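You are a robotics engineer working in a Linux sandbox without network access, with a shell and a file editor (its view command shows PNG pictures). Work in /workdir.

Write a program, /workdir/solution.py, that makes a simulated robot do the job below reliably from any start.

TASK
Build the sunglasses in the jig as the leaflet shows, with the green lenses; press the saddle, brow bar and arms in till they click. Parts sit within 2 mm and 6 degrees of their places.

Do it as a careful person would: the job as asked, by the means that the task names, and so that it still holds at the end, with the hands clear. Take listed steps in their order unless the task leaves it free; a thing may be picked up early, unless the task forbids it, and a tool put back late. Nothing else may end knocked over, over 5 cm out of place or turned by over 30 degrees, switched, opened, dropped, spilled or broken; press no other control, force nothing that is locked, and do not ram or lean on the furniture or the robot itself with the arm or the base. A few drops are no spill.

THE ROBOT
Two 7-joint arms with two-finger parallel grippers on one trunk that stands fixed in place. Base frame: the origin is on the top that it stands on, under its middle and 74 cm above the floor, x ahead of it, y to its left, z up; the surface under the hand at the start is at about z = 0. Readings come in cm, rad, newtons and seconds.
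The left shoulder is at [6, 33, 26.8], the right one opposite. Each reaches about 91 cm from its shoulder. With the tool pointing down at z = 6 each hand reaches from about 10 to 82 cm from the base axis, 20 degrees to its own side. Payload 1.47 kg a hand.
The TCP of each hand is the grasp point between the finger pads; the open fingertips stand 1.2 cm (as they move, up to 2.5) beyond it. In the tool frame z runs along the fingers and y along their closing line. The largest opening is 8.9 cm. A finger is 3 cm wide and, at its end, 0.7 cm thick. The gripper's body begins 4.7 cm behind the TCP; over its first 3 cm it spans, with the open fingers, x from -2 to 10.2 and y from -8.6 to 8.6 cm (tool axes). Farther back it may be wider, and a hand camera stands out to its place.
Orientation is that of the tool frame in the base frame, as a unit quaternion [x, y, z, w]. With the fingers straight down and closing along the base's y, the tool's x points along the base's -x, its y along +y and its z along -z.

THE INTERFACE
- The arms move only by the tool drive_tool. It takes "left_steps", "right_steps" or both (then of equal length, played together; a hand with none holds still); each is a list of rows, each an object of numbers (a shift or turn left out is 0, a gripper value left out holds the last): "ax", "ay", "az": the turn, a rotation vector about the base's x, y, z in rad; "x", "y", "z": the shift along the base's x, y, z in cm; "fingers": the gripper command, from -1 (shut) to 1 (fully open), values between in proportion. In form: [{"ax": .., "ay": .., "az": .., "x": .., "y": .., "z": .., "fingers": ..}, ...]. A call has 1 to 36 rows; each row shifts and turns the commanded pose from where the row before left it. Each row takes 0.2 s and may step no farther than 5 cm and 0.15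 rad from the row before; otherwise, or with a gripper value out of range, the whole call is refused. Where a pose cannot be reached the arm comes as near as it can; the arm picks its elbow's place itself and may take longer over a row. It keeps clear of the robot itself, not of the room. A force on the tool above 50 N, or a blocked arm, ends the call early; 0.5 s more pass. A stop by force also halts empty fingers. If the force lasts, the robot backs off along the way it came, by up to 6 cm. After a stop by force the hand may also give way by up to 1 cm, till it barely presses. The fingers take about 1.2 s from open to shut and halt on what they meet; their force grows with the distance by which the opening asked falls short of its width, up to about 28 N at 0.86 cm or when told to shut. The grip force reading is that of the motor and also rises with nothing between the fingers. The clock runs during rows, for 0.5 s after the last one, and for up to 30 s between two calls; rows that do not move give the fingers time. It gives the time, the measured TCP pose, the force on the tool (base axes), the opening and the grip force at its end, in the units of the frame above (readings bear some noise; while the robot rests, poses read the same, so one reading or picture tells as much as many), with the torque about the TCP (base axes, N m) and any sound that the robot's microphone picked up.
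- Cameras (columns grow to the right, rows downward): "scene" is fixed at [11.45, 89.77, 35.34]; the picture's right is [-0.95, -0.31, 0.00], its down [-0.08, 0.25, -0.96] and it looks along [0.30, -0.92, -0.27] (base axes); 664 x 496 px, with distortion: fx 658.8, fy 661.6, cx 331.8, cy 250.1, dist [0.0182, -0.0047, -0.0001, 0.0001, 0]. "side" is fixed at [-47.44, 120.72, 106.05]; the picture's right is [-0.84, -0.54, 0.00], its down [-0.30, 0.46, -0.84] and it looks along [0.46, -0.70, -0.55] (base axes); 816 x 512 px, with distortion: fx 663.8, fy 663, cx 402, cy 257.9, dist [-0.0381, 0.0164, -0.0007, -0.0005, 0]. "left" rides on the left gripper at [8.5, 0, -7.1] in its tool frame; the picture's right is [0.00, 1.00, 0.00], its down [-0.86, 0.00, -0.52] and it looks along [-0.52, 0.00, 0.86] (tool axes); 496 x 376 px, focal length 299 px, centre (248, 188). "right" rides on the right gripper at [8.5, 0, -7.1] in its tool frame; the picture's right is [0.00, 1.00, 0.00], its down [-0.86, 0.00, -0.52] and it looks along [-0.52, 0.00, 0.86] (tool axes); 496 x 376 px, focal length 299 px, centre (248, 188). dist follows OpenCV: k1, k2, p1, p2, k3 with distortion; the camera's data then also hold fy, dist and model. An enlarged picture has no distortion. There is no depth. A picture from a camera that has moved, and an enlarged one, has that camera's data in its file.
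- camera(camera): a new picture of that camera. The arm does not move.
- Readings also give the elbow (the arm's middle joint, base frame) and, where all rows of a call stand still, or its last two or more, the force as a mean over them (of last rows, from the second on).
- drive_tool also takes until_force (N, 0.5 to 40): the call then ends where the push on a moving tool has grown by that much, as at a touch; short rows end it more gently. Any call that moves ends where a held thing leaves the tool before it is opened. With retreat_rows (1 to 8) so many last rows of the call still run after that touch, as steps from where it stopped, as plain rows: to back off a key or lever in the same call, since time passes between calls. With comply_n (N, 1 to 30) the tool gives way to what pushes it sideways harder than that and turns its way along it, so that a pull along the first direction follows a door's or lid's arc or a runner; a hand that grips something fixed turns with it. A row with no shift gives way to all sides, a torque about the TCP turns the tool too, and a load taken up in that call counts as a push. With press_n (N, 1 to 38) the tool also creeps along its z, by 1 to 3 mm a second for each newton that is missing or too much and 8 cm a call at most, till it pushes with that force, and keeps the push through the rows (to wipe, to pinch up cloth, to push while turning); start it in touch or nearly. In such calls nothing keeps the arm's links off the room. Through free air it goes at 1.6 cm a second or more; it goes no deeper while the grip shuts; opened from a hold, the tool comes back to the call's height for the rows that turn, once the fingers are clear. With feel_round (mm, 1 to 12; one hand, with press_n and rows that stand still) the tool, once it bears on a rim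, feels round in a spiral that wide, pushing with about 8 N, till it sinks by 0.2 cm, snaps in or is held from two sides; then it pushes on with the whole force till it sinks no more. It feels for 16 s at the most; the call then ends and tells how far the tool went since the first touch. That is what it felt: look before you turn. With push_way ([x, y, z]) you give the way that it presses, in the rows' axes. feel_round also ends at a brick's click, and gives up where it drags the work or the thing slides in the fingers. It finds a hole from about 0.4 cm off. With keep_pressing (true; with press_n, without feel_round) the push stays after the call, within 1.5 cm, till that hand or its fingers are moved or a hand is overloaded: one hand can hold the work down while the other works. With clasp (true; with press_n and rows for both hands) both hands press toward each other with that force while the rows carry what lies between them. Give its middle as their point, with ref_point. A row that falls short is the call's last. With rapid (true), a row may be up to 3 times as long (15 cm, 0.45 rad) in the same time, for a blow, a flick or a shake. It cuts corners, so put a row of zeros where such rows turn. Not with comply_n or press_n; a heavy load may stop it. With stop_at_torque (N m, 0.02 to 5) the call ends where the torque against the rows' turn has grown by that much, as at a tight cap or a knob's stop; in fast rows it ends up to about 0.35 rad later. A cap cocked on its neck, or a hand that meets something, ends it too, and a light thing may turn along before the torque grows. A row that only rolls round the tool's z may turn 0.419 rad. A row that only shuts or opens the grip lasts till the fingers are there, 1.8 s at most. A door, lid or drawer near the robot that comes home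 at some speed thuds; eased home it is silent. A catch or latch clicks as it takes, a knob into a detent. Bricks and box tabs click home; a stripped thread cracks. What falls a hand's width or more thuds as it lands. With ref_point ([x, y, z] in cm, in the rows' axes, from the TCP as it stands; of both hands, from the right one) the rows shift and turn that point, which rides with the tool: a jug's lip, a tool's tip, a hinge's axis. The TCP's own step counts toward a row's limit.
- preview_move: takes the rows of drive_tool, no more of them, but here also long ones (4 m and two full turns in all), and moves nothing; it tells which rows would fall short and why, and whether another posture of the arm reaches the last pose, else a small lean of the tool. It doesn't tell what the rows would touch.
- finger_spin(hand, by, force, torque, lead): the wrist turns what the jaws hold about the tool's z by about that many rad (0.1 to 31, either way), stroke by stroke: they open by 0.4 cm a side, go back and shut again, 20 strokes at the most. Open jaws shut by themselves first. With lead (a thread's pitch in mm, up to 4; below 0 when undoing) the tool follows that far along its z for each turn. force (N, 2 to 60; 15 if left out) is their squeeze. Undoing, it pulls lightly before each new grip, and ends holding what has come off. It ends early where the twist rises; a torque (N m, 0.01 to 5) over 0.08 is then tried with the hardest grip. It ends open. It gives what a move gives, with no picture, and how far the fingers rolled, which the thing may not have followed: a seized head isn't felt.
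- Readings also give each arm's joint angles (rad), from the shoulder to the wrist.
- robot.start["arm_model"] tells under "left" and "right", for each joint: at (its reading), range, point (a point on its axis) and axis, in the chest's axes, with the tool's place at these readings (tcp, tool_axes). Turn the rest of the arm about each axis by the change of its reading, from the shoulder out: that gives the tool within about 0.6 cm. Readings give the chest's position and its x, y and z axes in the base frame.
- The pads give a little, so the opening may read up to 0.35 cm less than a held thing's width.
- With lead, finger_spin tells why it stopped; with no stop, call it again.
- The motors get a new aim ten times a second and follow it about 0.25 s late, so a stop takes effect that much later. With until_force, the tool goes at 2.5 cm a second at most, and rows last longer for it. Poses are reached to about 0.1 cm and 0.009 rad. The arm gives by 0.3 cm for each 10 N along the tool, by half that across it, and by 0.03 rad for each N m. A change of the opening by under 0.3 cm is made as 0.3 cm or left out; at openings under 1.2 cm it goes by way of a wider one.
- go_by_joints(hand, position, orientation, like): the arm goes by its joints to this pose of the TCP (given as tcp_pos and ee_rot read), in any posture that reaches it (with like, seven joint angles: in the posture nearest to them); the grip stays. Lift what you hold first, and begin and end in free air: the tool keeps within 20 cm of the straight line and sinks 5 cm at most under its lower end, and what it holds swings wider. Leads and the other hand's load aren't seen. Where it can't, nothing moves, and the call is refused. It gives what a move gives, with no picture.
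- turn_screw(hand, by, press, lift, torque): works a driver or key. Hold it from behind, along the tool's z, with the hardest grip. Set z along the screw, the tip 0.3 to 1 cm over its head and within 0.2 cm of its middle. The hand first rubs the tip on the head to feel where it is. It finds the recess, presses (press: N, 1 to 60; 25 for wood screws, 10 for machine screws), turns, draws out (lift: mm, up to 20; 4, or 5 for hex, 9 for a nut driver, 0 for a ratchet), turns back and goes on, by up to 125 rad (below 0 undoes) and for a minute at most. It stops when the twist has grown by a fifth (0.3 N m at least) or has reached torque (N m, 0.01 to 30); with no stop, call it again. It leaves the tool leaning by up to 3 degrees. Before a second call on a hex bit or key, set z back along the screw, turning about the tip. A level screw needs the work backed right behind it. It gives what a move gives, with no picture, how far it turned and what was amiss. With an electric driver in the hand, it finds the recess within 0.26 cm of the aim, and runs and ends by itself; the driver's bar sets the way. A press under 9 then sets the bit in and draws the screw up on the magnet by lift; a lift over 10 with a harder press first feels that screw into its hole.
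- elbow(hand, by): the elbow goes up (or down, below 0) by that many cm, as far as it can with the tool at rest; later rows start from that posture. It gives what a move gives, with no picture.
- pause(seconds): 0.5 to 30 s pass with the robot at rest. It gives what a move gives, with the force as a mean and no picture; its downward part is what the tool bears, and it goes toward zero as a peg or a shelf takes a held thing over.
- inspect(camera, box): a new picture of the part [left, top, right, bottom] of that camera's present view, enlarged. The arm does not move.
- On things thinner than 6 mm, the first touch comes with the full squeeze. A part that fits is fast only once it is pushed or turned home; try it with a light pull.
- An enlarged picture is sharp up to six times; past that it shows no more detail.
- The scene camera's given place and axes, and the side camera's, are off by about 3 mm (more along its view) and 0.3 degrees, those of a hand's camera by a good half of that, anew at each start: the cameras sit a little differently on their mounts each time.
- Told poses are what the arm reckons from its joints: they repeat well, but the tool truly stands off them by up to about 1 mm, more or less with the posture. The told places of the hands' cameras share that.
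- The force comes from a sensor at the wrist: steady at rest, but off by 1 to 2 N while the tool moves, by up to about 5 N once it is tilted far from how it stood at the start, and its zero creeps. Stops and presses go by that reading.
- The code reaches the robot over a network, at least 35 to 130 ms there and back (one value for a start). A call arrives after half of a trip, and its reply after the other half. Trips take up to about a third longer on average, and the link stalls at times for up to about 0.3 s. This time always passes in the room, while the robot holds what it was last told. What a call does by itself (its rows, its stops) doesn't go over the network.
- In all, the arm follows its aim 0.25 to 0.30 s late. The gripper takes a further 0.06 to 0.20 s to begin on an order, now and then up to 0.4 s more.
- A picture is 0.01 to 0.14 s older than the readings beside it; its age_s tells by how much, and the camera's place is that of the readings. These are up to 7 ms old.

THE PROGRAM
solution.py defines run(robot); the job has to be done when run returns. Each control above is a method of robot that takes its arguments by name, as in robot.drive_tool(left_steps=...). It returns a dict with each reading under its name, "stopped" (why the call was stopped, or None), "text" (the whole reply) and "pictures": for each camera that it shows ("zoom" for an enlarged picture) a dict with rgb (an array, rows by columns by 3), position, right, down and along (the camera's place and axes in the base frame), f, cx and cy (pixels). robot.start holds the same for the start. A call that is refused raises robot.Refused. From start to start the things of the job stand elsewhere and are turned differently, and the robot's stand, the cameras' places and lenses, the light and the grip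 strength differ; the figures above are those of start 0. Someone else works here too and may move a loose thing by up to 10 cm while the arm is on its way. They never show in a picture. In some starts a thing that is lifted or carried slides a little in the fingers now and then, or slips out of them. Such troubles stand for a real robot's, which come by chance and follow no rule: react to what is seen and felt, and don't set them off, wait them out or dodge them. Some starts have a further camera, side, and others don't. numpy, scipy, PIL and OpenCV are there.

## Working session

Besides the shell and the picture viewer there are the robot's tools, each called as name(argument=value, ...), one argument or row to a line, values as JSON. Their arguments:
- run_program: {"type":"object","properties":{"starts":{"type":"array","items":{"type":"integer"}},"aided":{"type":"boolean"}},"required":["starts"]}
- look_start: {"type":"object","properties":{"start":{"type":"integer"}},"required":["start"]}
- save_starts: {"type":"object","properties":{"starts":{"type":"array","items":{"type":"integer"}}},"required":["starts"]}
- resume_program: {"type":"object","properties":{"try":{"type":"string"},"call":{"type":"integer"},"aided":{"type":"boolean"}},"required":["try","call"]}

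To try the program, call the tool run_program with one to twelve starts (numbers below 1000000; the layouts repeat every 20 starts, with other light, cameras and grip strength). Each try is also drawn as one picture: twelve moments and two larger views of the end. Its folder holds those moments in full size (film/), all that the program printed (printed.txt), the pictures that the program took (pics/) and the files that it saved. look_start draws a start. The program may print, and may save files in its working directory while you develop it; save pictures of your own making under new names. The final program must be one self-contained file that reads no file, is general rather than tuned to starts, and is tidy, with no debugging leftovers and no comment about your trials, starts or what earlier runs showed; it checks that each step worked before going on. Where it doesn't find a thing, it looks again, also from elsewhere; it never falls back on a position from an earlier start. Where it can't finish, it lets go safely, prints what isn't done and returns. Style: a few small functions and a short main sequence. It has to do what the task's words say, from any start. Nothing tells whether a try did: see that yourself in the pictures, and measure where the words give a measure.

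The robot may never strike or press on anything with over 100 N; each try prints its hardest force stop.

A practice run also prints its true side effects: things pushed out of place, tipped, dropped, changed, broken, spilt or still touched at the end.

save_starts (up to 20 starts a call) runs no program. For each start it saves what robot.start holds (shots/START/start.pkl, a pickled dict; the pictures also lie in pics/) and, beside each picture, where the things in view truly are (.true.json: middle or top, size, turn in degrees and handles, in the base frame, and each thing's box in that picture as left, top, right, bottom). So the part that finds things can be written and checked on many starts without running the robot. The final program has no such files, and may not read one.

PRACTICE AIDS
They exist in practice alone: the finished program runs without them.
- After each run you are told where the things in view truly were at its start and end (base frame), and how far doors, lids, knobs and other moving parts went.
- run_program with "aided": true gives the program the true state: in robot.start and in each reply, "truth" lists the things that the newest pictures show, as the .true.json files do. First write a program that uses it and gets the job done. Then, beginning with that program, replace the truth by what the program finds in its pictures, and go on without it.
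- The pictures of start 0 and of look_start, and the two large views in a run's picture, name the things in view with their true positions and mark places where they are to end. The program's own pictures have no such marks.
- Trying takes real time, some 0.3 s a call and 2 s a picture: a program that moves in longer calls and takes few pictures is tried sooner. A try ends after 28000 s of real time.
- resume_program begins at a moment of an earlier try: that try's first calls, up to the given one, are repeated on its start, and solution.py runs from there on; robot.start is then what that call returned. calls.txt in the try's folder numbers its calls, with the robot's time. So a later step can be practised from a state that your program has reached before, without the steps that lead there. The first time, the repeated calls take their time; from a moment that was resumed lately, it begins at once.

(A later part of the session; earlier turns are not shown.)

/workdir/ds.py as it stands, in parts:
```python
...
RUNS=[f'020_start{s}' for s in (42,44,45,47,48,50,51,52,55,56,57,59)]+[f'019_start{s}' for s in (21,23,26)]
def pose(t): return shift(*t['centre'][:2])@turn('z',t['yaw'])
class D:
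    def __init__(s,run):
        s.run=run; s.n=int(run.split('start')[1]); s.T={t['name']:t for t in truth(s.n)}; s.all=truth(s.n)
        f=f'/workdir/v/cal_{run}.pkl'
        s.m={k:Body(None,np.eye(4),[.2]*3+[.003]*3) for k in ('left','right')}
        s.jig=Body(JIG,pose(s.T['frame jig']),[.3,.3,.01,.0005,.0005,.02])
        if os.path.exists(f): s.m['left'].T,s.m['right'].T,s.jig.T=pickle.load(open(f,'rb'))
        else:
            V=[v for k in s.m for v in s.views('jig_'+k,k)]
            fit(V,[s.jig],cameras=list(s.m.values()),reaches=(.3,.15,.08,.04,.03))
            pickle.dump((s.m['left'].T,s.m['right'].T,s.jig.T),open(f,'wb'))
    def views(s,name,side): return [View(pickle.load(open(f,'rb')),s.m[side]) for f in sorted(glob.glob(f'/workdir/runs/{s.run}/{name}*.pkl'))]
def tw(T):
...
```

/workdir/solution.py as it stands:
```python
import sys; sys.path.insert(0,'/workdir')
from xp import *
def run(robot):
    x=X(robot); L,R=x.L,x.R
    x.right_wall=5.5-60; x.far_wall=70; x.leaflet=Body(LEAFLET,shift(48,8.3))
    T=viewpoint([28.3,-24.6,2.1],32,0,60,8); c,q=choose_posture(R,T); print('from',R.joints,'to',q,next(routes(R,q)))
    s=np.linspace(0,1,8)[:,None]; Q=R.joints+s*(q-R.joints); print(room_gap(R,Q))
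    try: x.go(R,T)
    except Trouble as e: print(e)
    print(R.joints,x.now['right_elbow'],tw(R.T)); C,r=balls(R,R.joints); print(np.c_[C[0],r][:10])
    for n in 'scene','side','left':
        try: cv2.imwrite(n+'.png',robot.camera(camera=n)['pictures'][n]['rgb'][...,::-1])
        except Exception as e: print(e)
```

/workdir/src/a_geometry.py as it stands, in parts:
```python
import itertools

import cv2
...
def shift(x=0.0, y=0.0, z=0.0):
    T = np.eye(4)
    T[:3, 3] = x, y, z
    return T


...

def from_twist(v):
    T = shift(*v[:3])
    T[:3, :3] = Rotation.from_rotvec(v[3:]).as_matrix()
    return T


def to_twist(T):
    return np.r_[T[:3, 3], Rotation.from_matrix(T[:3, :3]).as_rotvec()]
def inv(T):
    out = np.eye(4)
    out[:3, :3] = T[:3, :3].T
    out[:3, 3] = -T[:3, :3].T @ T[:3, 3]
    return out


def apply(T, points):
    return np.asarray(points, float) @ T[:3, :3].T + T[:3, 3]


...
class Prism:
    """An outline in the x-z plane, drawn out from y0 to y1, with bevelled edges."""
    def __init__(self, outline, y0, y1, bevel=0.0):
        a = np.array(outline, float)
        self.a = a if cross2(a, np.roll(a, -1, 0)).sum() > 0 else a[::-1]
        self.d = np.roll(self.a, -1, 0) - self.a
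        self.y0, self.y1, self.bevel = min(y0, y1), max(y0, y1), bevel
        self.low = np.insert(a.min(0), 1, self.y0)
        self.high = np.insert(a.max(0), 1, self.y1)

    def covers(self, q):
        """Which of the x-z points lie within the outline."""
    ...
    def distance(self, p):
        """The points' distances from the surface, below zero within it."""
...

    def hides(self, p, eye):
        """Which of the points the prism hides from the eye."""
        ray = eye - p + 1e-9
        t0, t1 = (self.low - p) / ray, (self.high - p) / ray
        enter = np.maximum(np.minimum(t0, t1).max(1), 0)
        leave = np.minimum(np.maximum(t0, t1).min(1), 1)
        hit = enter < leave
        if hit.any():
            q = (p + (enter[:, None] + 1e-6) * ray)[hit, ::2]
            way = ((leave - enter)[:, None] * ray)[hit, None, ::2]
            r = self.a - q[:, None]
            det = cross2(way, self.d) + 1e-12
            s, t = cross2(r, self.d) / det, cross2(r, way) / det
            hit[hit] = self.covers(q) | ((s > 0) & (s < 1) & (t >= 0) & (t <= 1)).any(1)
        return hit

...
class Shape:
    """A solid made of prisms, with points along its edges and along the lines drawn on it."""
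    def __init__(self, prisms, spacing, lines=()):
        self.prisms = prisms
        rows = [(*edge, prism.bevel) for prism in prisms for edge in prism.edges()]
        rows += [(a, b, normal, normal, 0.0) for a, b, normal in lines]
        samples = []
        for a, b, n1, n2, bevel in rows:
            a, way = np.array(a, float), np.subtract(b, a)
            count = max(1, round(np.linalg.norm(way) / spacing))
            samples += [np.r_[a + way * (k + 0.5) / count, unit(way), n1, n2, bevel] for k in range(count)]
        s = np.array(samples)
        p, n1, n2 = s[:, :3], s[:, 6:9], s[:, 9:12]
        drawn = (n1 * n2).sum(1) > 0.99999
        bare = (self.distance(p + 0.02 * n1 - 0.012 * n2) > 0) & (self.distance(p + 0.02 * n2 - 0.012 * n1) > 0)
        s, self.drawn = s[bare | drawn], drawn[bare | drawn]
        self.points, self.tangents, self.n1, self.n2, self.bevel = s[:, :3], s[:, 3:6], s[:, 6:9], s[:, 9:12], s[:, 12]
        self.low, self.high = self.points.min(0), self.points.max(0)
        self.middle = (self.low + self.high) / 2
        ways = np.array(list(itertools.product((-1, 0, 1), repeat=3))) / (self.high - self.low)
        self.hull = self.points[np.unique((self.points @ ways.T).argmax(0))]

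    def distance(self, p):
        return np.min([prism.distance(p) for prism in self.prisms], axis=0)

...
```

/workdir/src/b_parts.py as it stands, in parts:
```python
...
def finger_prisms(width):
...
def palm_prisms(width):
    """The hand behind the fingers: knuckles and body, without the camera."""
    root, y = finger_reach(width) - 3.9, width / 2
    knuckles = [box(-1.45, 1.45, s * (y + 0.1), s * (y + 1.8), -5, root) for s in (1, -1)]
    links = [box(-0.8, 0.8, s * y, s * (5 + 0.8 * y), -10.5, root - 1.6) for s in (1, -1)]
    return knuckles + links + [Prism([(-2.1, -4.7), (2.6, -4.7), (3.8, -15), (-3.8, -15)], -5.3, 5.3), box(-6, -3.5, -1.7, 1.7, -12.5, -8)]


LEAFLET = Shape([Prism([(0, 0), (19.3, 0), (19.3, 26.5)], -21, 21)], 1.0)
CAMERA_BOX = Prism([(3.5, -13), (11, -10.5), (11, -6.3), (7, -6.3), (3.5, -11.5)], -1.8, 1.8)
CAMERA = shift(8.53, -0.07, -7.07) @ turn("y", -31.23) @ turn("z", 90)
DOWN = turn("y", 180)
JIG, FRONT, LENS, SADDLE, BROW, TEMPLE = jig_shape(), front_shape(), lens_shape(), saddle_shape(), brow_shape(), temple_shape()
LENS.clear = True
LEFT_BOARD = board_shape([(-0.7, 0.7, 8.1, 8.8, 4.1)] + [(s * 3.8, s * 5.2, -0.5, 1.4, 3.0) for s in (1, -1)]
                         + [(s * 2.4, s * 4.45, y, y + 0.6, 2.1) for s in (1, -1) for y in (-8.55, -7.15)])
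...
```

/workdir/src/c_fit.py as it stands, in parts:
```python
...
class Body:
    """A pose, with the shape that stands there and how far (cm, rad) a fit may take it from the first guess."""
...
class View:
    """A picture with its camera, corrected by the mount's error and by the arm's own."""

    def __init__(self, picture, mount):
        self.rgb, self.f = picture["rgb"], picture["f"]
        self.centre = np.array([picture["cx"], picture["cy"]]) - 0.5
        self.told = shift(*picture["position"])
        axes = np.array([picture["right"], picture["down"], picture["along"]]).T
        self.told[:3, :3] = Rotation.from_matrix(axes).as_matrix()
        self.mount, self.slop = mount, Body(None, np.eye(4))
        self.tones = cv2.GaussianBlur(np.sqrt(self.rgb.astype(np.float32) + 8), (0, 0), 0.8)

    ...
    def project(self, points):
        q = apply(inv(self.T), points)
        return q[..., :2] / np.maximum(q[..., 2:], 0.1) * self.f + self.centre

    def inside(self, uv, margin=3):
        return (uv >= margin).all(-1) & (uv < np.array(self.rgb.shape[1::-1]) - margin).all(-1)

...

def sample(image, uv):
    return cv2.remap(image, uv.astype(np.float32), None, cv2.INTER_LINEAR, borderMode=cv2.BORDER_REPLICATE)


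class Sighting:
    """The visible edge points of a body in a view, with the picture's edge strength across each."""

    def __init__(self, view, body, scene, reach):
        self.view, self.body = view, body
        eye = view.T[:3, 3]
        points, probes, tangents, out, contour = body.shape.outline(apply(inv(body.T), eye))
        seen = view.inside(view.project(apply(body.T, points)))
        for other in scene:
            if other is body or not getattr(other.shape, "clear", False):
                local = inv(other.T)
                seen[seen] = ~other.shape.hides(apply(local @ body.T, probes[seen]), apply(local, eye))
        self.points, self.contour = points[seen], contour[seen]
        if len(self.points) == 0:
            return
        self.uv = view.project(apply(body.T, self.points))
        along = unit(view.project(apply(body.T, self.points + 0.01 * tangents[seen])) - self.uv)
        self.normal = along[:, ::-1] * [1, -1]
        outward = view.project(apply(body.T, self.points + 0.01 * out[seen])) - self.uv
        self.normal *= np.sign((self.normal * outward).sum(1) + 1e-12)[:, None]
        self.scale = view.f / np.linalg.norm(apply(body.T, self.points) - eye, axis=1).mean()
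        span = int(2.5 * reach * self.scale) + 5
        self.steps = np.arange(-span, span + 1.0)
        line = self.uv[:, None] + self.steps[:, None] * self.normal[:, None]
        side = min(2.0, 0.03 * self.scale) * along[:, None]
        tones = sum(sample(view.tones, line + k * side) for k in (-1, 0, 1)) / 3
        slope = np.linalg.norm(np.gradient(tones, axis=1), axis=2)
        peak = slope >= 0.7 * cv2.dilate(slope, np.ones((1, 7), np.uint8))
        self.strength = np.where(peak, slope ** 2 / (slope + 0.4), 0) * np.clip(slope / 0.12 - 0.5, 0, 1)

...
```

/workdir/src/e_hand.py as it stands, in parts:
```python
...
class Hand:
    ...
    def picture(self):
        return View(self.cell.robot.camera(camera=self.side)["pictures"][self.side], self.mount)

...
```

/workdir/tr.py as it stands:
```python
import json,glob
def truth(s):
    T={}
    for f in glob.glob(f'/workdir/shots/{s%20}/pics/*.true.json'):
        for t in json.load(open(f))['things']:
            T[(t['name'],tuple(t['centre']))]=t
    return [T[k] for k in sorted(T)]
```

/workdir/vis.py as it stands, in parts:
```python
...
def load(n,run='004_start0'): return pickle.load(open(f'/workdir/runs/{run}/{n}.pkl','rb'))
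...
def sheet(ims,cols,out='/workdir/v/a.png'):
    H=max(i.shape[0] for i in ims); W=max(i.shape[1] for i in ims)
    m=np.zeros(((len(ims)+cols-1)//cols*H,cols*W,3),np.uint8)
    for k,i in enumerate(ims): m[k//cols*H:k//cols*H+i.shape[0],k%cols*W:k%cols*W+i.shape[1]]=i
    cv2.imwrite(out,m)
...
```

View /workdir/v/a.png

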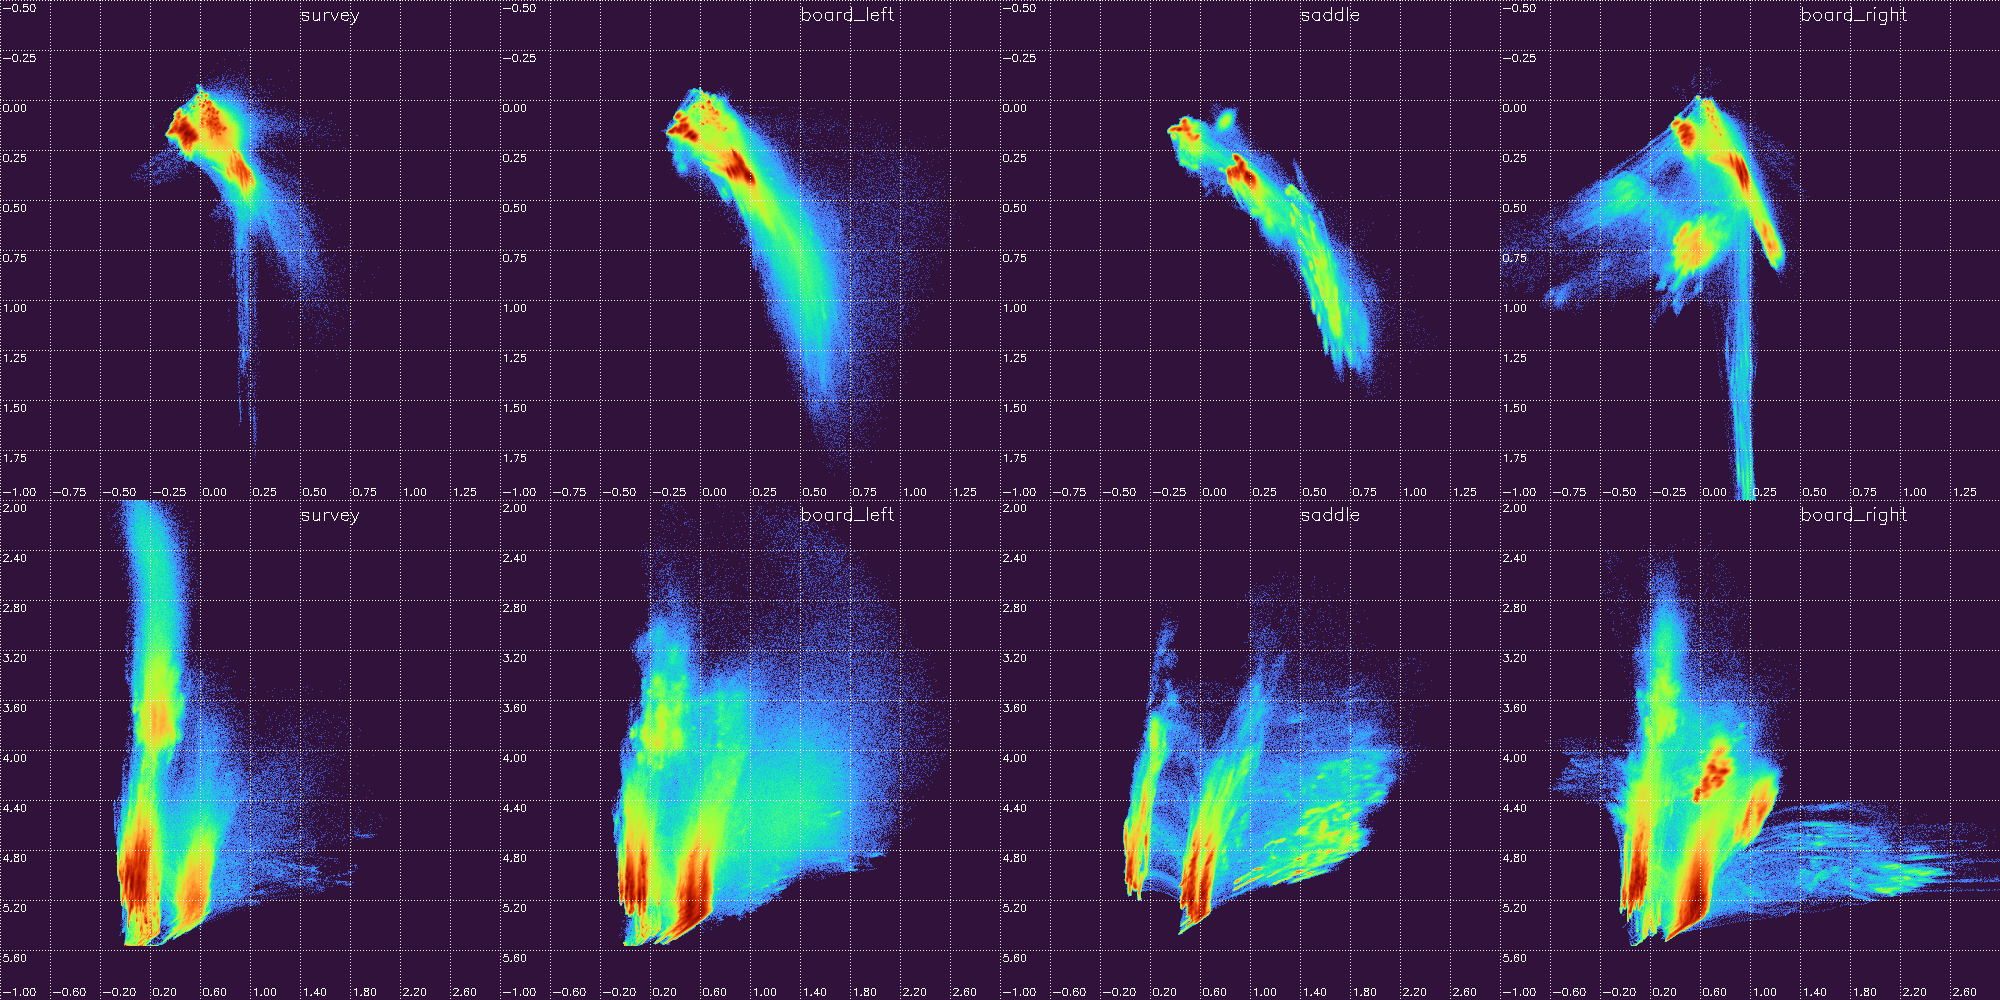

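```bash
cd /workdir; for r in 011 012 014 015 016 017 018; do echo "=== $r"; tail -n +3 runs/${r}_start0/solution.py; done
```

```text
=== 011
def run(robot):
    x=X(robot); L,R=x.L,x.R
    F=Body(FRONT,shift(29.3,35.3,1.2)@turn('z',-106)@shift(y=-.53),[.3]*3+[.05]*3)
    V=[]
    for hd,pt in ((170,55),(100,60)):
        x.go(L,viewpoint(apply(F.T,FRONT.middle),22,hd,pt,10)); V.append(x.keep(L.zoom(apply(F.T,FRONT.hull)),f'F{hd}'))
    fit(V,[F]); print('frame',tw(F.T))
    G=grasp(0,2.0,.7,flip=False); g=F.T@G
    P=JT@shift(0,-6,1.82)
    x.go(L,shift(z=7)@g); L.grip(2.2); L.move(g,1,until_force=3); L.grip(0); print('width',L.width,L.rest())
    L.move(shift(z=8)@g,1); L.load=Body(FRONT,inv(G))
    x.go(R,shift(38,-30,28)@turn('z',-90)@DOWN)
    x.go(L,shift(z=6)@P@G); L.move(shift(z=1)@P@G)
    J=Body(JIG,JT,[.2]*3+[.01]*3)
    for hd,pt in ((140,30),):
        x.go(R,viewpoint(apply(P,[0,0,2.5]),24,hd,pt,0))
    for k in range(2):
        H=Body(FRONT,L.T@inv(G),[.3,.1,.3,.02,.05,.02])
        V=[L.zoom(apply(H.T,FRONT.hull),1),R.zoom(apply(H.T,FRONT.hull),1)]
        for v in V: v.slop.give=np.array([.1]*3+[.003]*3)
        fit(V,[H,J],[fingers(L),fingers(R)],cameras=[v.slop for v in V])
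        sheet([draw(v,[H,J],[fingers(L),fingers(R)],k=1.5) for v in V],2,f'hover{k}.png')
        want=J.T@shift(0,-6,2.82); print('off',tw(inv(want)@H.T),'inhand',tw(inv(H.T)@L.T@inv(G)),'jig',tw(inv(JT)@J.T))
        L.move(want@inv(H.T)@L.T)
    descend(x,L,shift(z=-1.3)@L.aim)
    x.keep(R.zoom(apply(P,FRONT.hull),1),'in')
    L.grip(2.2); L.load=None; L.move(shift(z=6)@L.aim)
    x.keep(R.zoom(apply(P,FRONT.hull),1),'out')
=== 012
def run(robot):
    x=X(robot); L,R=x.L,x.R
    for k,c in enumerate(((24.2,-20.4,1.5),(35.8,-20,1.5))):
        T=shift(*c)@turn('z',-88)
        G=grasp(0,2.4,.2); g=T@G
        if k==0: x.go(L,shift(38,28,28)@turn('z',270)@DOWN)
        x.go(R,shift(z=7)@g); R.grip(2); R.move(g,1,until_force=3); R.grip(0); print('width',R.width,R.rest())
        R.move(shift(z=6)@g,1); R.load=Body(LENS,inv(G))
        seat=LSEAT[k]
        if k==1: G=turn('z',180)@G; R.load=Body(LENS,inv(G))
        P=FT@seat
        x.go(R,shift(z=8)@P@G); R.move(shift(z=2.2)@P@G if 0 else shift(z=3.6)@P@G)
        x.go(L,viewpoint(apply(P,[0,0,4]),24,215,25,0))
        a=hover(x,R,LENS,G,seat,3.6,f'lens{k}',[(LENS,LSEAT[0])] if k else [])
        R.aim=R.aim; 
        descend(x,R,shift(z=-3.9)@R.aim,.25)
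        x.keep(L.zoom(apply(P,LENS.hull),1),f'in{k}')
        R.grip(2); R.load=None; R.move(shift(z=7)@R.aim)
        x.keep(L.zoom(apply(P,LENS.hull),1),f'out{k}')
=== 014
def run(robot):
    x=X(robot); L,R=x.L,x.R
    G=grasp(0,2.4,.2); R.load=Body(LENS,inv(G)); seat=LSEAT[1]; P=FT@seat
    x.go(L,PL)
    x.go(R,shift(z=8)@P@G); R.move(shift(z=3.6)@P@G)
    for hd in (215,205,195,185):
        try: x.go(L,viewpoint(apply(P,[0,0,4]),24,hd,25,0)); print(hd); break
        except Trouble: pass
    a=hover(x,R,LENS,G,seat,3.6,'lens1',0,[(LENS,LSEAT[0])])
    print(R.move(shift(z=-4.2)@R.aim,.5,until_force=3),R.T[2,3],R.force)
    R.grip(2); R.load=None; R.move(shift(z=7)@R.aim)
    x.keep(L.zoom(apply(P,LENS.hull),1),'out1')
    x.go(R,PR)
    T=np.array([[-0.567,0.249,-0.785,38.852],[-0.824,-0.169,0.541,21.583],[0.002,0.954,0.301,1.535],[0,0,0,1]]); T[:3,:3]=Rotation.from_matrix(T[:3,:3]).as_matrix()
    g=T@SG
    x.go(L,shift(z=7)@g); L.grip(2.4); L.move(g,1,until_force=3); L.grip(0); print('saddle width',L.width,L.rest())
    L.move(shift(z=7)@g,1); L.load=Body(SADDLE,inv(SG))
    P=FT@SSEAT
    x.go(L,shift(.7,0,9)@P@SG); L.move(shift(.7,0,1.0)@P@SG)
    for hd in (90,80,100,70,110):
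        try: x.go(R,viewpoint(apply(P,[0,0,.5]),22,hd,25,0)); print(hd); break
        except Trouble: pass
    O=[(LENS,s) for s in LSEAT]
    a=hover(x,L,SADDLE,SG,SSEAT,1.0,'sadA',.7,O,give=(.1,.2,.2,.1,.03,.03),rounds=1)
    L.move(shift(-.7,0,-.3)@a,.2)
    a=hover(x,L,SADDLE,SG,SSEAT,.7,'sadB',0,O,give=(.1,.2,.2,.1,.03,.03),rounds=2)
    descend(x,L,shift(z=-1.1)@L.aim,.1,limit=5)
    x.keep(R.zoom(apply(P,SADDLE.hull),.5),'in')
=== 015
def run(robot):
    x=X(robot); L,R=x.L,x.R
    L.load=Body(SADDLE,inv(SG))
    P=FT@SSEAT; L.aim=shift(.7,0,1.0)@P@SG
    for hd in (120,115,110,105,100):
        try: x.go(R,viewpoint(apply(P,[0,0,.5]),24,hd,25,0)); print(hd); break
        except Trouble: pass
    O=[(LENS,s) for s in LSEAT]
    a=hover(x,L,SADDLE,SG,SSEAT,1.0,'sadA',.7,O,give=(.1,.2,.2,.1,.03,.03),rounds=1)
    L.move(shift(-.7,0,-.3)@a,.2)
    a=hover(x,L,SADDLE,SG,SSEAT,.7,'sadB',0,O,give=(.1,.2,.2,.1,.03,.03),rounds=2)
    descend(x,L,shift(z=-1.1)@L.aim,.1,limit=3)
    x.keep(R.zoom(apply(P,SADDLE.hull),.5),'in')
    L.grip(2.0); L.load=None; L.move(L.aim@shift(z=-4),1)
    x.keep(R.zoom(apply(P,SADDLE.hull),.5),'out')
    T=P@shift(0,0.2,0)@turn('z',90)@DOWN@shift(z=-finger_reach(0))
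    L.grip(0); x.go(L,shift(z=5)@T); L.move(shift(z=1.3)@T)
    descend(x,L,shift(z=-1)@T,.1,limit=38)
    x.keep(R.zoom(apply(P,SADDLE.hull),.5),'press')
    L.move(shift(z=5)@T)
    x.keep(R.zoom(apply(P,SADDLE.hull),.5),'done')
=== 016
def run(robot):
    x=X(robot); L,R=x.L,x.R
    x.go(R,PR)
    B=Body(BROW,shift(36.5,33.2,2.6)@turn('z',-106),[.3]*3+[.05]*3)
    V=[]
    for hd,pt in ((170,55),(100,60)):
        x.go(L,viewpoint(apply(B.T,BROW.middle),22,hd,pt,10)); 
        if L.width<8: L.grip(8.87)
        V.append(x.keep(L.zoom(apply(B.T,BROW.hull)),f'B{hd}'))
    hb=Body(Shape([box(s*3.8,s*5.2,t*.4,t*1,-1.4,.4) for s in (1,-1) for t in (1,-1)],.3),B.T)
    fit(V,[B],[hb]); print('brow',tw(B.T)); print([k for k in x.now])
    G=grasp(0,.1,.7); g=B.T@G; seat=shift(z=3.8); P=FT@seat
    x.go(L,shift(z=7)@g); L.grip(2.2); L.move(g,1,until_force=3); L.grip(0); print('width',L.width,L.rest())
    L.move(shift(z=8)@g,1); L.load=Body(BROW,inv(G))
    x.go(L,shift(z=6)@P@G); L.move(shift(z=1.3)@P@G)
    x.go(R,viewpoint(apply(P,[3,0,.5]),22,125,20,0))
    O=[(LENS,s) for s in LSEAT]+[(SADDLE,SSEAT)]
    a=hover(x,L,BROW,G,seat,1.3,'brow',0,O,m=(1,.5),rounds=2)
    settle(L,shift(z=-.5)@a)
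    x.keep(R.zoom(apply(P,[[6,0,0],[7.5,0,1.5]]),.5),'near')
    descend(x,L,shift(z=-1.1)@L.aim,.1,limit=4)
    x.keep(R.zoom(apply(P,BROW.hull),.5),'in')
=== 017
def run(robot):
    x=X(robot); L,R=x.L,x.R
    P=FT@shift(z=3.8)
    print(tw(L.T))
    L.drive([L.aim]*3,press_n=10,feel_round=2); print(x.now['text'][-600:]); print(tw(L.T),L.force,x.now['time'])
    x.keep(R.zoom(apply(P,BROW.hull),.5),'in')
    x.keep(R.zoom(apply(P,[[6,0,0],[7.5,0,1.5]]),.5),'near')
=== 018
def run(robot):
    x=X(robot); L,R=x.L,x.R
    L.grip(2); L.move(shift(z=3)@L.aim); L.grip(0); x.go(R,PR)
    for s in 1,-1:
        T=FT@shift(s*6,0,4.9)@grasp(0,0,0)
        L.move(shift(z=2)@T); L.move(shift(z=.3)@T)
        L.drive([L.aim]*8,press_n=30); print(L.T[2,3],L.force,x.now['time'])
        L.move(shift(z=2)@T)
    O=[(LENS,s) for s in LSEAT]+[(SADDLE,SSEAT),(BROW,shift(z=3.8))]
    x.go(L,PL); R.grip(8.87); L.grip(8.87)
    for k,c in enumerate(((33.1,-30.3),(33.3,-36.5))):
        A=Body(TEMPLE,shift(*c,3.6)@turn('z',2)@shift(-6.35),[.3]*3+[.05]*3)
        hb=Body(Shape([box(u,u+1,t*.25,t*.85,-2.4,z) for u,z in ((1.05,.4),(7.85,.6)) for t in (1,-1)],.3),A.T)
        if k: x.go(L,PL)
        V=[]
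        for hd,pt in ((-90,50),(-20,70)):
            x.go(R,viewpoint(apply(A.T,[4,0,0]),20,hd,pt,10)); V.append(x.keep(R.zoom(apply(A.T,TEMPLE.hull)),f'A{k}{hd}'))
        fit(V,[A],[hb]); print('arm',tw(A.T))
        G=grasp(1.2,.5,.44); g=A.T@G; seat=shift((-6.85,6.85)[k],.875,3.79)@turn('z',90); P=FT@seat
        x.go(R,shift(z=7)@g); R.grip(2); R.move(g,1,until_force=3); R.grip(0); print('width',R.width,R.rest())
        R.move(shift(z=8)@g,1); R.load=Body(TEMPLE,inv(G))
        x.go(R,shift(z=7)@P@G); R.move(shift(z=1.6)@P@G)
        for hd in (245,255,235,265):
            try: x.go(L,viewpoint(apply(P,[2,0,.5]),22,hd,25,0)); print(hd); break
            except Trouble: pass
        a=hover(x,R,TEMPLE,G,seat,1.6,f'arm{k}',0,O,m=(1,.5),rounds=1)
        R.move(shift(z=-.8)@a)
        R.drive([R.aim]*3,press_n=10,feel_round=2); print(R.force,x.now['time'])
        x.keep(L.zoom(apply(P,TEMPLE.hull),.5),f'in{k}')
        R.grip(2); R.load=None; R.move(shift(z=3)@R.aim); R.grip(0)
        T=P@grasp(1.2,.97,0); R.move(shift(z=.5)@T)
        R.drive([R.aim]*8,press_n=30); print(R.T[2,3],R.force,x.now['time'])
        R.move(shift(z=7)@T); R.grip(8.87)
        x.keep(L.zoom(apply(P,TEMPLE.hull),.5),f'out{k}')
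```

```bash
cd /workdir; for r in 011 015 017 018; do echo "=== $r"; cut -c1-200 runs/${r}_start0/printed.txt | head -40; done
```

```text
=== 011
frame [  28.858   35.435    1.156    0.047   -0.45  -105.689]
width 0.68 [ 0.1 -0.1  0.2]
off [0.056 0.001 0.043 0.035 0.117 0.054] inhand [-0.058  0.023 -0.006 -0.169  0.112  0.115] jig [ 0.014  0.042 -0.012  0.134 -0.229 -0.007]
off [0.062 0.001 0.048 0.014 0.132 0.047] inhand [-0.055  0.024 -0.006 -0.195  0.111  0.116] jig [ 0.015  0.045 -0.012  0.181 -0.243 -0.001]
  z 7.14 err [-0.041  0.008  0.048  0.132 -0.014  0.048] F [-0.1 -0.2  0.3] [0.01, -0.02, 0.0]
  z 7.02 err [-0.031  0.008  0.028  0.132 -0.014  0.048] F [-0.3 -0.1  0.2] [0.01, -0.03, 0.01]
  z 6.91 err [-0.041  0.008  0.018  0.132 -0.014  0.048] F [-0.1 -0.1  0.1] [0.02, 0.0, 0.01]
  z 6.82 err [-0.041 -0.002  0.028  0.132 -0.014 -0.033] F [-0.1  0.   0. ] [0.0, 0.0, 0.0]
  z 6.71 err [-0.051  0.008  0.018  0.132 -0.014 -0.033] F [-0.1  0.   0. ] [-0.01, 0.0, 0.0]
  z 6.58 err [-0.041  0.008 -0.012  0.132 -0.014 -0.033] F [0.  0.  0.1] [0.0, 0.01, 0.0]
  z 6.50 err [-0.031  0.008  0.008  0.132 -0.014 -0.033] F [ 0.  -0.1  0. ] [0.01, 0.01, 0.0]
  z 6.51 err [-0.031  0.008  0.118  0.132 -0.014 -0.033] F [ 0.1 -0.1  0.1] [0.01, 0.02, 0.01]
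  z 6.39 err [-0.031  0.018  0.098  0.132 -0.014 -0.033] F [ 0.1 -0.1  0.2] [0.02, 0.03, 0.0]
  z 6.25 err [-0.031  0.008  0.058  0.132 -0.014 -0.033] F [-0.1 -0.2  0.1] [0.03, -0.01, 0.01]
  z 6.19 err [-0.021 -0.012  0.098  0.051 -0.095  0.048] F [0. 0. 1.] [-0.05, 0.0, 0.01]
  z 6.19 err [-0.011 -0.022  0.198  0.051 -0.095  0.048] F [ 0.3 -0.4  2. ] [-0.12, 0.0, 0.02]
  z 6.19 err [ 0.009 -0.042  0.298 -0.192 -0.014  0.048] F [-1.   2.6  7.9] [0.23, 0.05, 0.02]
=== 015
115
sadA off [-0.024 -0.226 -0.029  0.59   0.004  1.267] inhand [ 0.006  0.067  0.042 -0.706  0.249 -0.395] frame [-0.014  0.154 -0.03   0.091 -0.092 -0.825]
sadB off [ 0.032  0.077  0.069 -1.034 -0.76  -0.316] inhand [-0.041  0.045  0.01   0.349  0.945 -0.852] frame [-0.024  0.093 -0.036  0.239 -0.147 -0.005]
sadB off [-0.212 -0.237 -0.059 -0.062  0.509  0.32 ] inhand [-0.009  0.064  0.048  0.112  0.735 -0.352] frame [ 0.153  0.264  0.039  0.331 -0.436 -0.651]
  z 7.38 err [-0.006  0.024  0.013 -0.043  0.204  0.075] F [ 0.2 -0.2  0. ] [0.05, 0.04, -0.06]
  z 7.29 err [-0.026  0.014  0.023 -0.043  0.204  0.075] F [ 0.2 -0.2 -0.3] [0.05, 0.08, -0.06]
  z 7.17 err [-0.016  0.024  0.003 -0.043  0.204  0.075] F [ 0.1 -0.2 -0.3] [0.05, 0.07, -0.05]
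  z 7.11 err [-0.026  0.024  0.043  0.01   0.255  0.177] F [-0.4 -0.3  1.7] [0.04, 0.1, -0.05]
  z 7.10 err [-0.016  0.024  0.133  0.011  0.357  0.178] F [-0.4  0.1  3.3] [0.06, 0.16, -0.05]
  z 8.81 err [-0.03   0.     0.021  0.229  0.    -0.229] F [0.1 0.1 0.3] [0.03, 0.02, 0.01]
  z 8.70 err [ 0.01   0.     0.011  0.229  0.    -0.229] F [0.  0.  0.1] [0.05, 0.0, 0.01]
  z 8.61 err [-0.02  -0.01   0.021  0.229  0.    -0.229] F [-0.1  0.1  0.1] [0.02, -0.01, 0.01]
  z 8.51 err [ 0.     0.     0.021  0.229  0.    -0.229] F [ 0.1  0.1 -0.1] [0.03, 0.02, 0.01]
  z 8.41 err [-0.02   0.01   0.021  0.229  0.    -0.229] F [0.  0.  0.1] [0.05, 0.0, 0.0]
  z 8.31 err [-0.03   0.     0.021  0.229  0.    -0.229] F [0.1 0.2 0. ] [0.02, 0.01, 0.0]
  z 8.20 err [-0.01   0.01   0.011  0.229  0.    -0.229] F [0.2 0.1 0.1] [0.04, 0.03, 0.0]
  z 8.12 err [-0.01   0.     0.031  0.115  0.    -0.229] F [ 0.2 -0.3  1.1] [0.04, 0.0, 0.01]
  z 8.12 err [ 0.    -0.01   0.131  0.115  0.    -0.229] F [0.  0.4 2.9] [0.02, 0.02, 0.01]
  z 8.12 err [ 0.01   0.     0.231  0.    -0.115 -0.229] F [ 0.  -0.2  4.1] [0.02, 0.04, 0.01]
  z 8.14 err [ 0.05  -0.07   0.351  0.115 -0.115 -0.229] F [-0.9  1.5  6.5] [0.07, 0.02, 0.0]
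  z 8.14 err [ 0.06  -0.07   0.451  0.    -0.115 -0.229] F [-1.6  1.2  8.4] [0.1, 0.04, 0.0]
  z 8.13 err [ 0.06  -0.09   0.541  0.    -0.229 -0.229] F [-0.9  2.6 10.4] [0.12, 0.01, 0.0]
  z 8.12 err [ 0.09  -0.12   0.631  0.    -0.115 -0.229] F [-2.9  2.9 12.8] [0.12, 0.08, 0.0]
  z 8.12 err [ 0.08  -0.12   0.731 -0.115 -0.229 -0.229] F [-1.6  2.8 14.1] [0.11, 0.05, 0.0]
  z 8.11 err [ 0.09  -0.12   0.821 -0.115 -0.229 -0.229] F [-2.2  3.8 16.3] [0.14, 0.06, 0.0]
   >> heard: snap
  z 8.00 err [ 0.08  -0.07   0.811  0.    -0.229 -0.229] F [-3.1  4.8 17.5] [0.12, 0.09, 0.0]
  z 7.99 err [ 0.09  -0.08   0.901  0.115  0.    -0.229] F [-5.5  6.5 20.3] [0.17, 0.15, 0.01]
  z 7.99 err [ 0.09  -0.08   1.001  0.115  0.    -0.344] F [-6.2  7.6 22.8] [0.2, 0.19, 0.01]
  z 7.99 err [ 0.09  -0.08   1.101  0.115  0.    -0.344] F [-7.1  8.4 25.1] [0.24, 0.17, 0.0]
  z 7.98 err [ 0.09  -0.08   1.191  0.115  0.    -0.344] F [-7.7  9.4 27.6] [0.26, 0.2, 0.0]
  z 7.98 err [ 0.09  -0.08   1.291  0.115  0.    -0.344] F [-8.4 10.3 29.9] [0.28, 0.22, 0.02]
  z 7.98 err [ 0.09  -0.08   1.391  0.115  0.    -0.344] F [-9.  11.5 32.2] [0.28, 0.24, 0.0]
=== 017
[  29.97     0.64     8.88  -127.164 -126.089    1.254]
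   >> the left tool went since the first touch: [-0.04, 0.04, -0.61] | heard: snap | stopped in row 3 (left hand): it sank and bears again, or is held from two sides; the commanded pose is now the mea
0, 0.2, 0.1]
right_mean force: [-0.06, 0.27, 0.15]
right_wrist_torque: [-0.03, -0.01, 0.01]
right_width: 2.01
right_grasp_force: 0.0
right_joint angles: [0.283, -0.031, 0.03, 2.44, 0.737, 1.098, 0.806]
right_elbow: [10.12, -31.62, 56.3]
left joints allow a turn about the tool's z of: [5.411, -0.524]
the left tool went since the first touch: [-0.04, 0.04, -0.61]
chest position: [-0.0, -0.0, 26.81]
chest axes: [[1.0, 0.0, 0.0], [0.0, 1.0, 0.0], [0.0, 0.0, 1.0]]
heard: snap
stopped in row 3 (left hand): it sank and bears again, or is held from two sides; the commanded pose is now the measured one
[  30.01     0.59     8.14  -127.052 -126.693    0.897] [-0.1  0.   1.3] 256.3
=== 018
9.13 [-7.8 10.7 29.6] 268.0
9.14 [-10.3   9.7  29.4] 273.8
arm [ 26.796 -30.62    3.529  -3.524  -0.035   2.018]
width 0.44 [-0.6  1.3  3.8]
245
arm0 off [ 0.014 -0.04  -0.105  1.135  0.577 -0.292] inhand [ 0.012 -0.     0.133 -1.061 -0.717  0.182] frame [-0.018  0.011 -0.004 -0.025 -0.073 -0.003]
   >> the right tool went since the first touch: [0.0, -0.04, -0.09] | heard: snap | stopped in row 3 (right hand): it sank and bears again, or is held from two sides; the commanded pose is now the me
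[-0.5  0.2  1.2] 306.3
8.95 [-7.5 -8.6 29.4] 313.4
arm [ 26.98  -36.962   3.558  -3.736   0.04    2.21 ]
width 0.44 [-0.7  2.5  4.7]
245
arm1 off [-0.041 -0.022 -0.075  1.358  0.608 -0.313] inhand [ 0.002  0.018  0.096 -1.611 -0.401  0.08 ] frame [-0.012  0.01  -0.006 -0.019  0.025  0.   ]
   >> the right tool went since the first touch: [-0.09, -0.03, -0.1] | heard: snap | stopped in row 3 (right hand): it sank and bears again, or is held from two sides; the commanded pose is now the m
[-0.7 -0.2  1.6] 352.9
8.94 [-6.9 -9.2 30.1] 359.7
```

```bash
cd /workdir
python - <<'E'
s=open('/workdir/src/a_geometry.py').read()
s=s.replace('''def from_twist(v):
    T = shift(*v[:3])
    T[:3, :3] = Rotation.from_rotvec(v[3:]).as_matrix()
    return T
''','''def from_twist(v):
    """The pose (or poses) with that shift and rotation vector."""
    v = np.asarray(v, float)
    T = np.tile(np.eye(4), (*v.shape[:-1], 1, 1))
    T[..., :3, 3], T[..., :3, :3] = v[..., :3], Rotation.from_rotvec(v[..., 3:]).as_matrix()
    return T
''')
s=s.replace('''    return np.asarray(points, float) @ T[:3, :3].T + T[:3, 3]
''','''    moved = np.asarray(points, float) @ np.swapaxes(T[..., :3, :3], -1, -2)
    return moved + (T[:3, 3] if T.ndim == 2 else T[:, None, :3, 3])


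def grid(*axes):
    return np.stack(np.meshgrid(*axes, indexing="ij"), -1).reshape(-1, len(axes))


def ramp(x, low, high):
    return np.clip((x - low) / (high - low), 0, 1)


def spread(points, count):
    """That many of the points, far apart from each other."""
    chosen, far = [], np.full(len(points), np.inf)
    for _ in range(min(count, len(points))):
        chosen.append(points[far.argmax()])
        far = np.minimum(far, np.linalg.norm(points - chosen[-1], axis=1))
    return np.array(chosen)
''')
s=s.replace('''        ways = np.array(list(itertools.product((-1, 0, 1), repeat=3))) / (self.high - self.low)
''','''        self.radius = np.linalg.norm(self.points - self.middle, axis=1).max()
        ways = grid(*[(-1, 0, 1)] * 3) / (self.high - self.low)
''')
s=s.replace('''    def hides(self, p, eye):
        return np.any(''','''    def gap(self, p, limit):
        """The least distance of the points from the solid, up to the limit."""
        for prism in self.prisms:
            near = ((p > prism.low - abs(limit)) & (p < prism.high + abs(limit))).all(1)
            limit = prism.distance(p[near]).min(initial=limit)
        return limit

    def hides(self, p, eye):
        return np.any(''')
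s=s.replace('''        self.high = np.insert(a.max(0), 1, self.y1)
''','''        self.high = np.insert(a.max(0), 1, self.y1)
        self.corners = np.r_[np.insert(a, 1, y0, 1), np.insert(a, 1, y1, 1)]
''')
s=s.replace("import itertools\n","import functools\nimport itertools\n")
open('/workdir/src/a_geometry.py','w').write(s)
s=open('/workdir/src/b_parts.py').read()
s=s.replace("LENS.clear = True\n","")
s=s.replace('''LEAFLET = Shape([Prism([(0, 0), (19.3, 0), (19.3, 26.5)], -21, 21)], 1.0)
CAMERA_BOX = Prism([(3.5, -13), (11, -10.5), (11, -6.3), (7, -6.3), (3.5, -11.5)], -1.8, 1.8)
''','''@functools.lru_cache
def hand_shape(width):
    camera = Prism([(3.5, -13), (11, -10.5), (11, -6.3), (7, -6.3), (3.5, -11.5)], -1.8, 1.8)
    return Shape(finger_prisms(width) + palm_prisms(width) + [camera], 0.3)


LEAFLET = Shape([Prism([(0, 0), (19.3, 0), (19.3, 26.5)], -21, 21)], 1.0)
''')
open('/workdir/src/b_parts.py','w').write(s)
s=open('/workdir/src/c_fit.py').read()
s=s.replace('''    def __init__(self, picture, mount):
        self.rgb, self.f = picture["rgb"], picture["f"]''','''    def __init__(self, picture, mount, hands=()):
        self.rgb, self.f, self.hands = picture["rgb"], picture["f"], hands''')
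s=s.replace('''        for other in scene:
            if other is body or not getattr(other.shape, "clear", False):
                local = inv(other.T)
                seen[seen] = ~other.shape.hides(apply(local @ body.T, probes[seen]), apply(local, eye))
''','''        seen[seen] = ~hidden(apply(body.T, probes[seen]), eye, (*scene, *view.hands))
''')
s=s.replace('''class Sighting:''','''def hidden(points, eye, bodies):
    """Which of the points the bodies hide from the eye."""
    out = np.zeros(len(points), bool)
    for body in bodies:
        out |= body.shape.hides(apply(inv(body.T), points), apply(inv(body.T), eye))
    return out


class Sighting:''')
s=s.replace('''

def sample(image, uv):''','''
    def on_level(self, uv, z):
        """Where the pixels' rays come to that height."""
        rays, eye = self.rays(uv), self.T[:3, 3]
        return eye + rays * (z - eye[2]) / np.minimum(rays[:, 2:], -1e-3)

    def scale(self, point):
        """Pixels per cm at the point."""
        return self.f / np.linalg.norm(point - self.T[:3, 3])

    def covered(self, bodies, grow=3):
        """The pixels that the bodies may take up."""
        mask = np.zeros(self.rgb.shape[:2], np.uint8)
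        for body in bodies:
            for prism in body.shape.prisms:
                corners = apply(body.T, prism.corners)
                if apply(inv(self.T), corners)[:, 2].max() > 1:
                    cv2.fillConvexPoly(mask, cv2.convexHull(self.project(corners).astype(np.int32)), 1)
        return cv2.dilate(mask, np.ones((2 * grow + 1,) * 2, np.uint8)) > 0

    @functools.cached_property
    def colours(self):
        """For each colour of the job, how well each pixel matches it, from 0 to 1."""
        r, g, b = np.log(cv2.GaussianBlur(self.rgb.astype(np.float32), (0, 0), 1) + 6).transpose(2, 0, 1)
        red, green, lit = r - g, 2 * g - r - b, ramp(g, 4.0, 4.3)
        return {"orange": ramp(red - 0.12 * np.maximum(5 - g, 0), 0.27, 0.39),
                "green": ramp(green, 0.3, 0.46) * ramp(red, 0.16, 0.06),
                "black": ramp(np.maximum(r, g), 4.7, 4.3) * ramp(green, 0.4, 0.25) * ramp(red, 0.35, 0.22) * ramp(red, -0.06, 0.0),
                "wood": ramp(red, 0.07, 0.13) * ramp(red, 0.4, 0.3) * ramp(r - b, 0.3, 0.42) * lit,
                "grey": ramp(green, 0.15, 0.09) * ramp(r - b, 0.4, 0.3) * lit,
                "mat": ramp(green, 0.1, 0.16) * ramp(red, 0.05, 0.0) * lit}

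    def lookup(self, image, points):
        """The image's values where the points (two axes of them) show, and 0 outside the picture."""
        uv = self.project(points)
        return sample(image.astype(np.float32), uv) * self.inside(uv, 0)


def sample(image, uv):''')
s=s.replace("self.scale = view.f / np.linalg.norm(apply(body.T, self.points) - eye, axis=1).mean()","self.scale = view.scale(apply(body.T, self.points.mean(0)))")
open('/workdir/src/c_fit.py','w').write(s)
s=open('/workdir/ds.py').read()
s=s.replace("return [View(pickle.load(open(f,'rb')),s.m[side]) for f in","return [mk(pickle.load(open(f,'rb')),s.m[side]) for f in")
s=s.replace("class D:","def mk(p,m): return View(p,m,[Body(hand_shape(round(p['wl'],1)),p['TL']),Body(hand_shape(round(p['wr'],1)),p['TR'])])\nclass D:")
open('/workdir/ds.py','w').write(s)
E
cat > t_col.py <<'E'
from ds import *
import sys
def paint(v):
    C=v.colours; im=np.zeros(v.rgb.shape)
    for k,c in dict(orange=(0,120,255),green=(0,255,0),black=(255,0,255),wood=(60,100,120),grey=(150,150,150),mat=(80,60,0)).items(): im+=C[k][...,None]*c
    im[v.covered(v.hands)]*=.4
    return np.clip(im,0,255).astype('u1')[::-1,::-1]
ims=[]
for r in RUNS[int(sys.argv[1]):int(sys.argv[1])+5]:
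    d=D(r)
    for n,k in ('survey_left','left'),('survey_right','right'),('front0','left'),('front1','left'),('board_right0','right'):
        ims+=[cv2.resize(paint(v),None,fx=.75,fy=.75,interpolation=cv2.INTER_AREA) for v in d.views(n,k)]
sheet(ims,5)
E
python t_col.py 7
```

```text
(no output)
```

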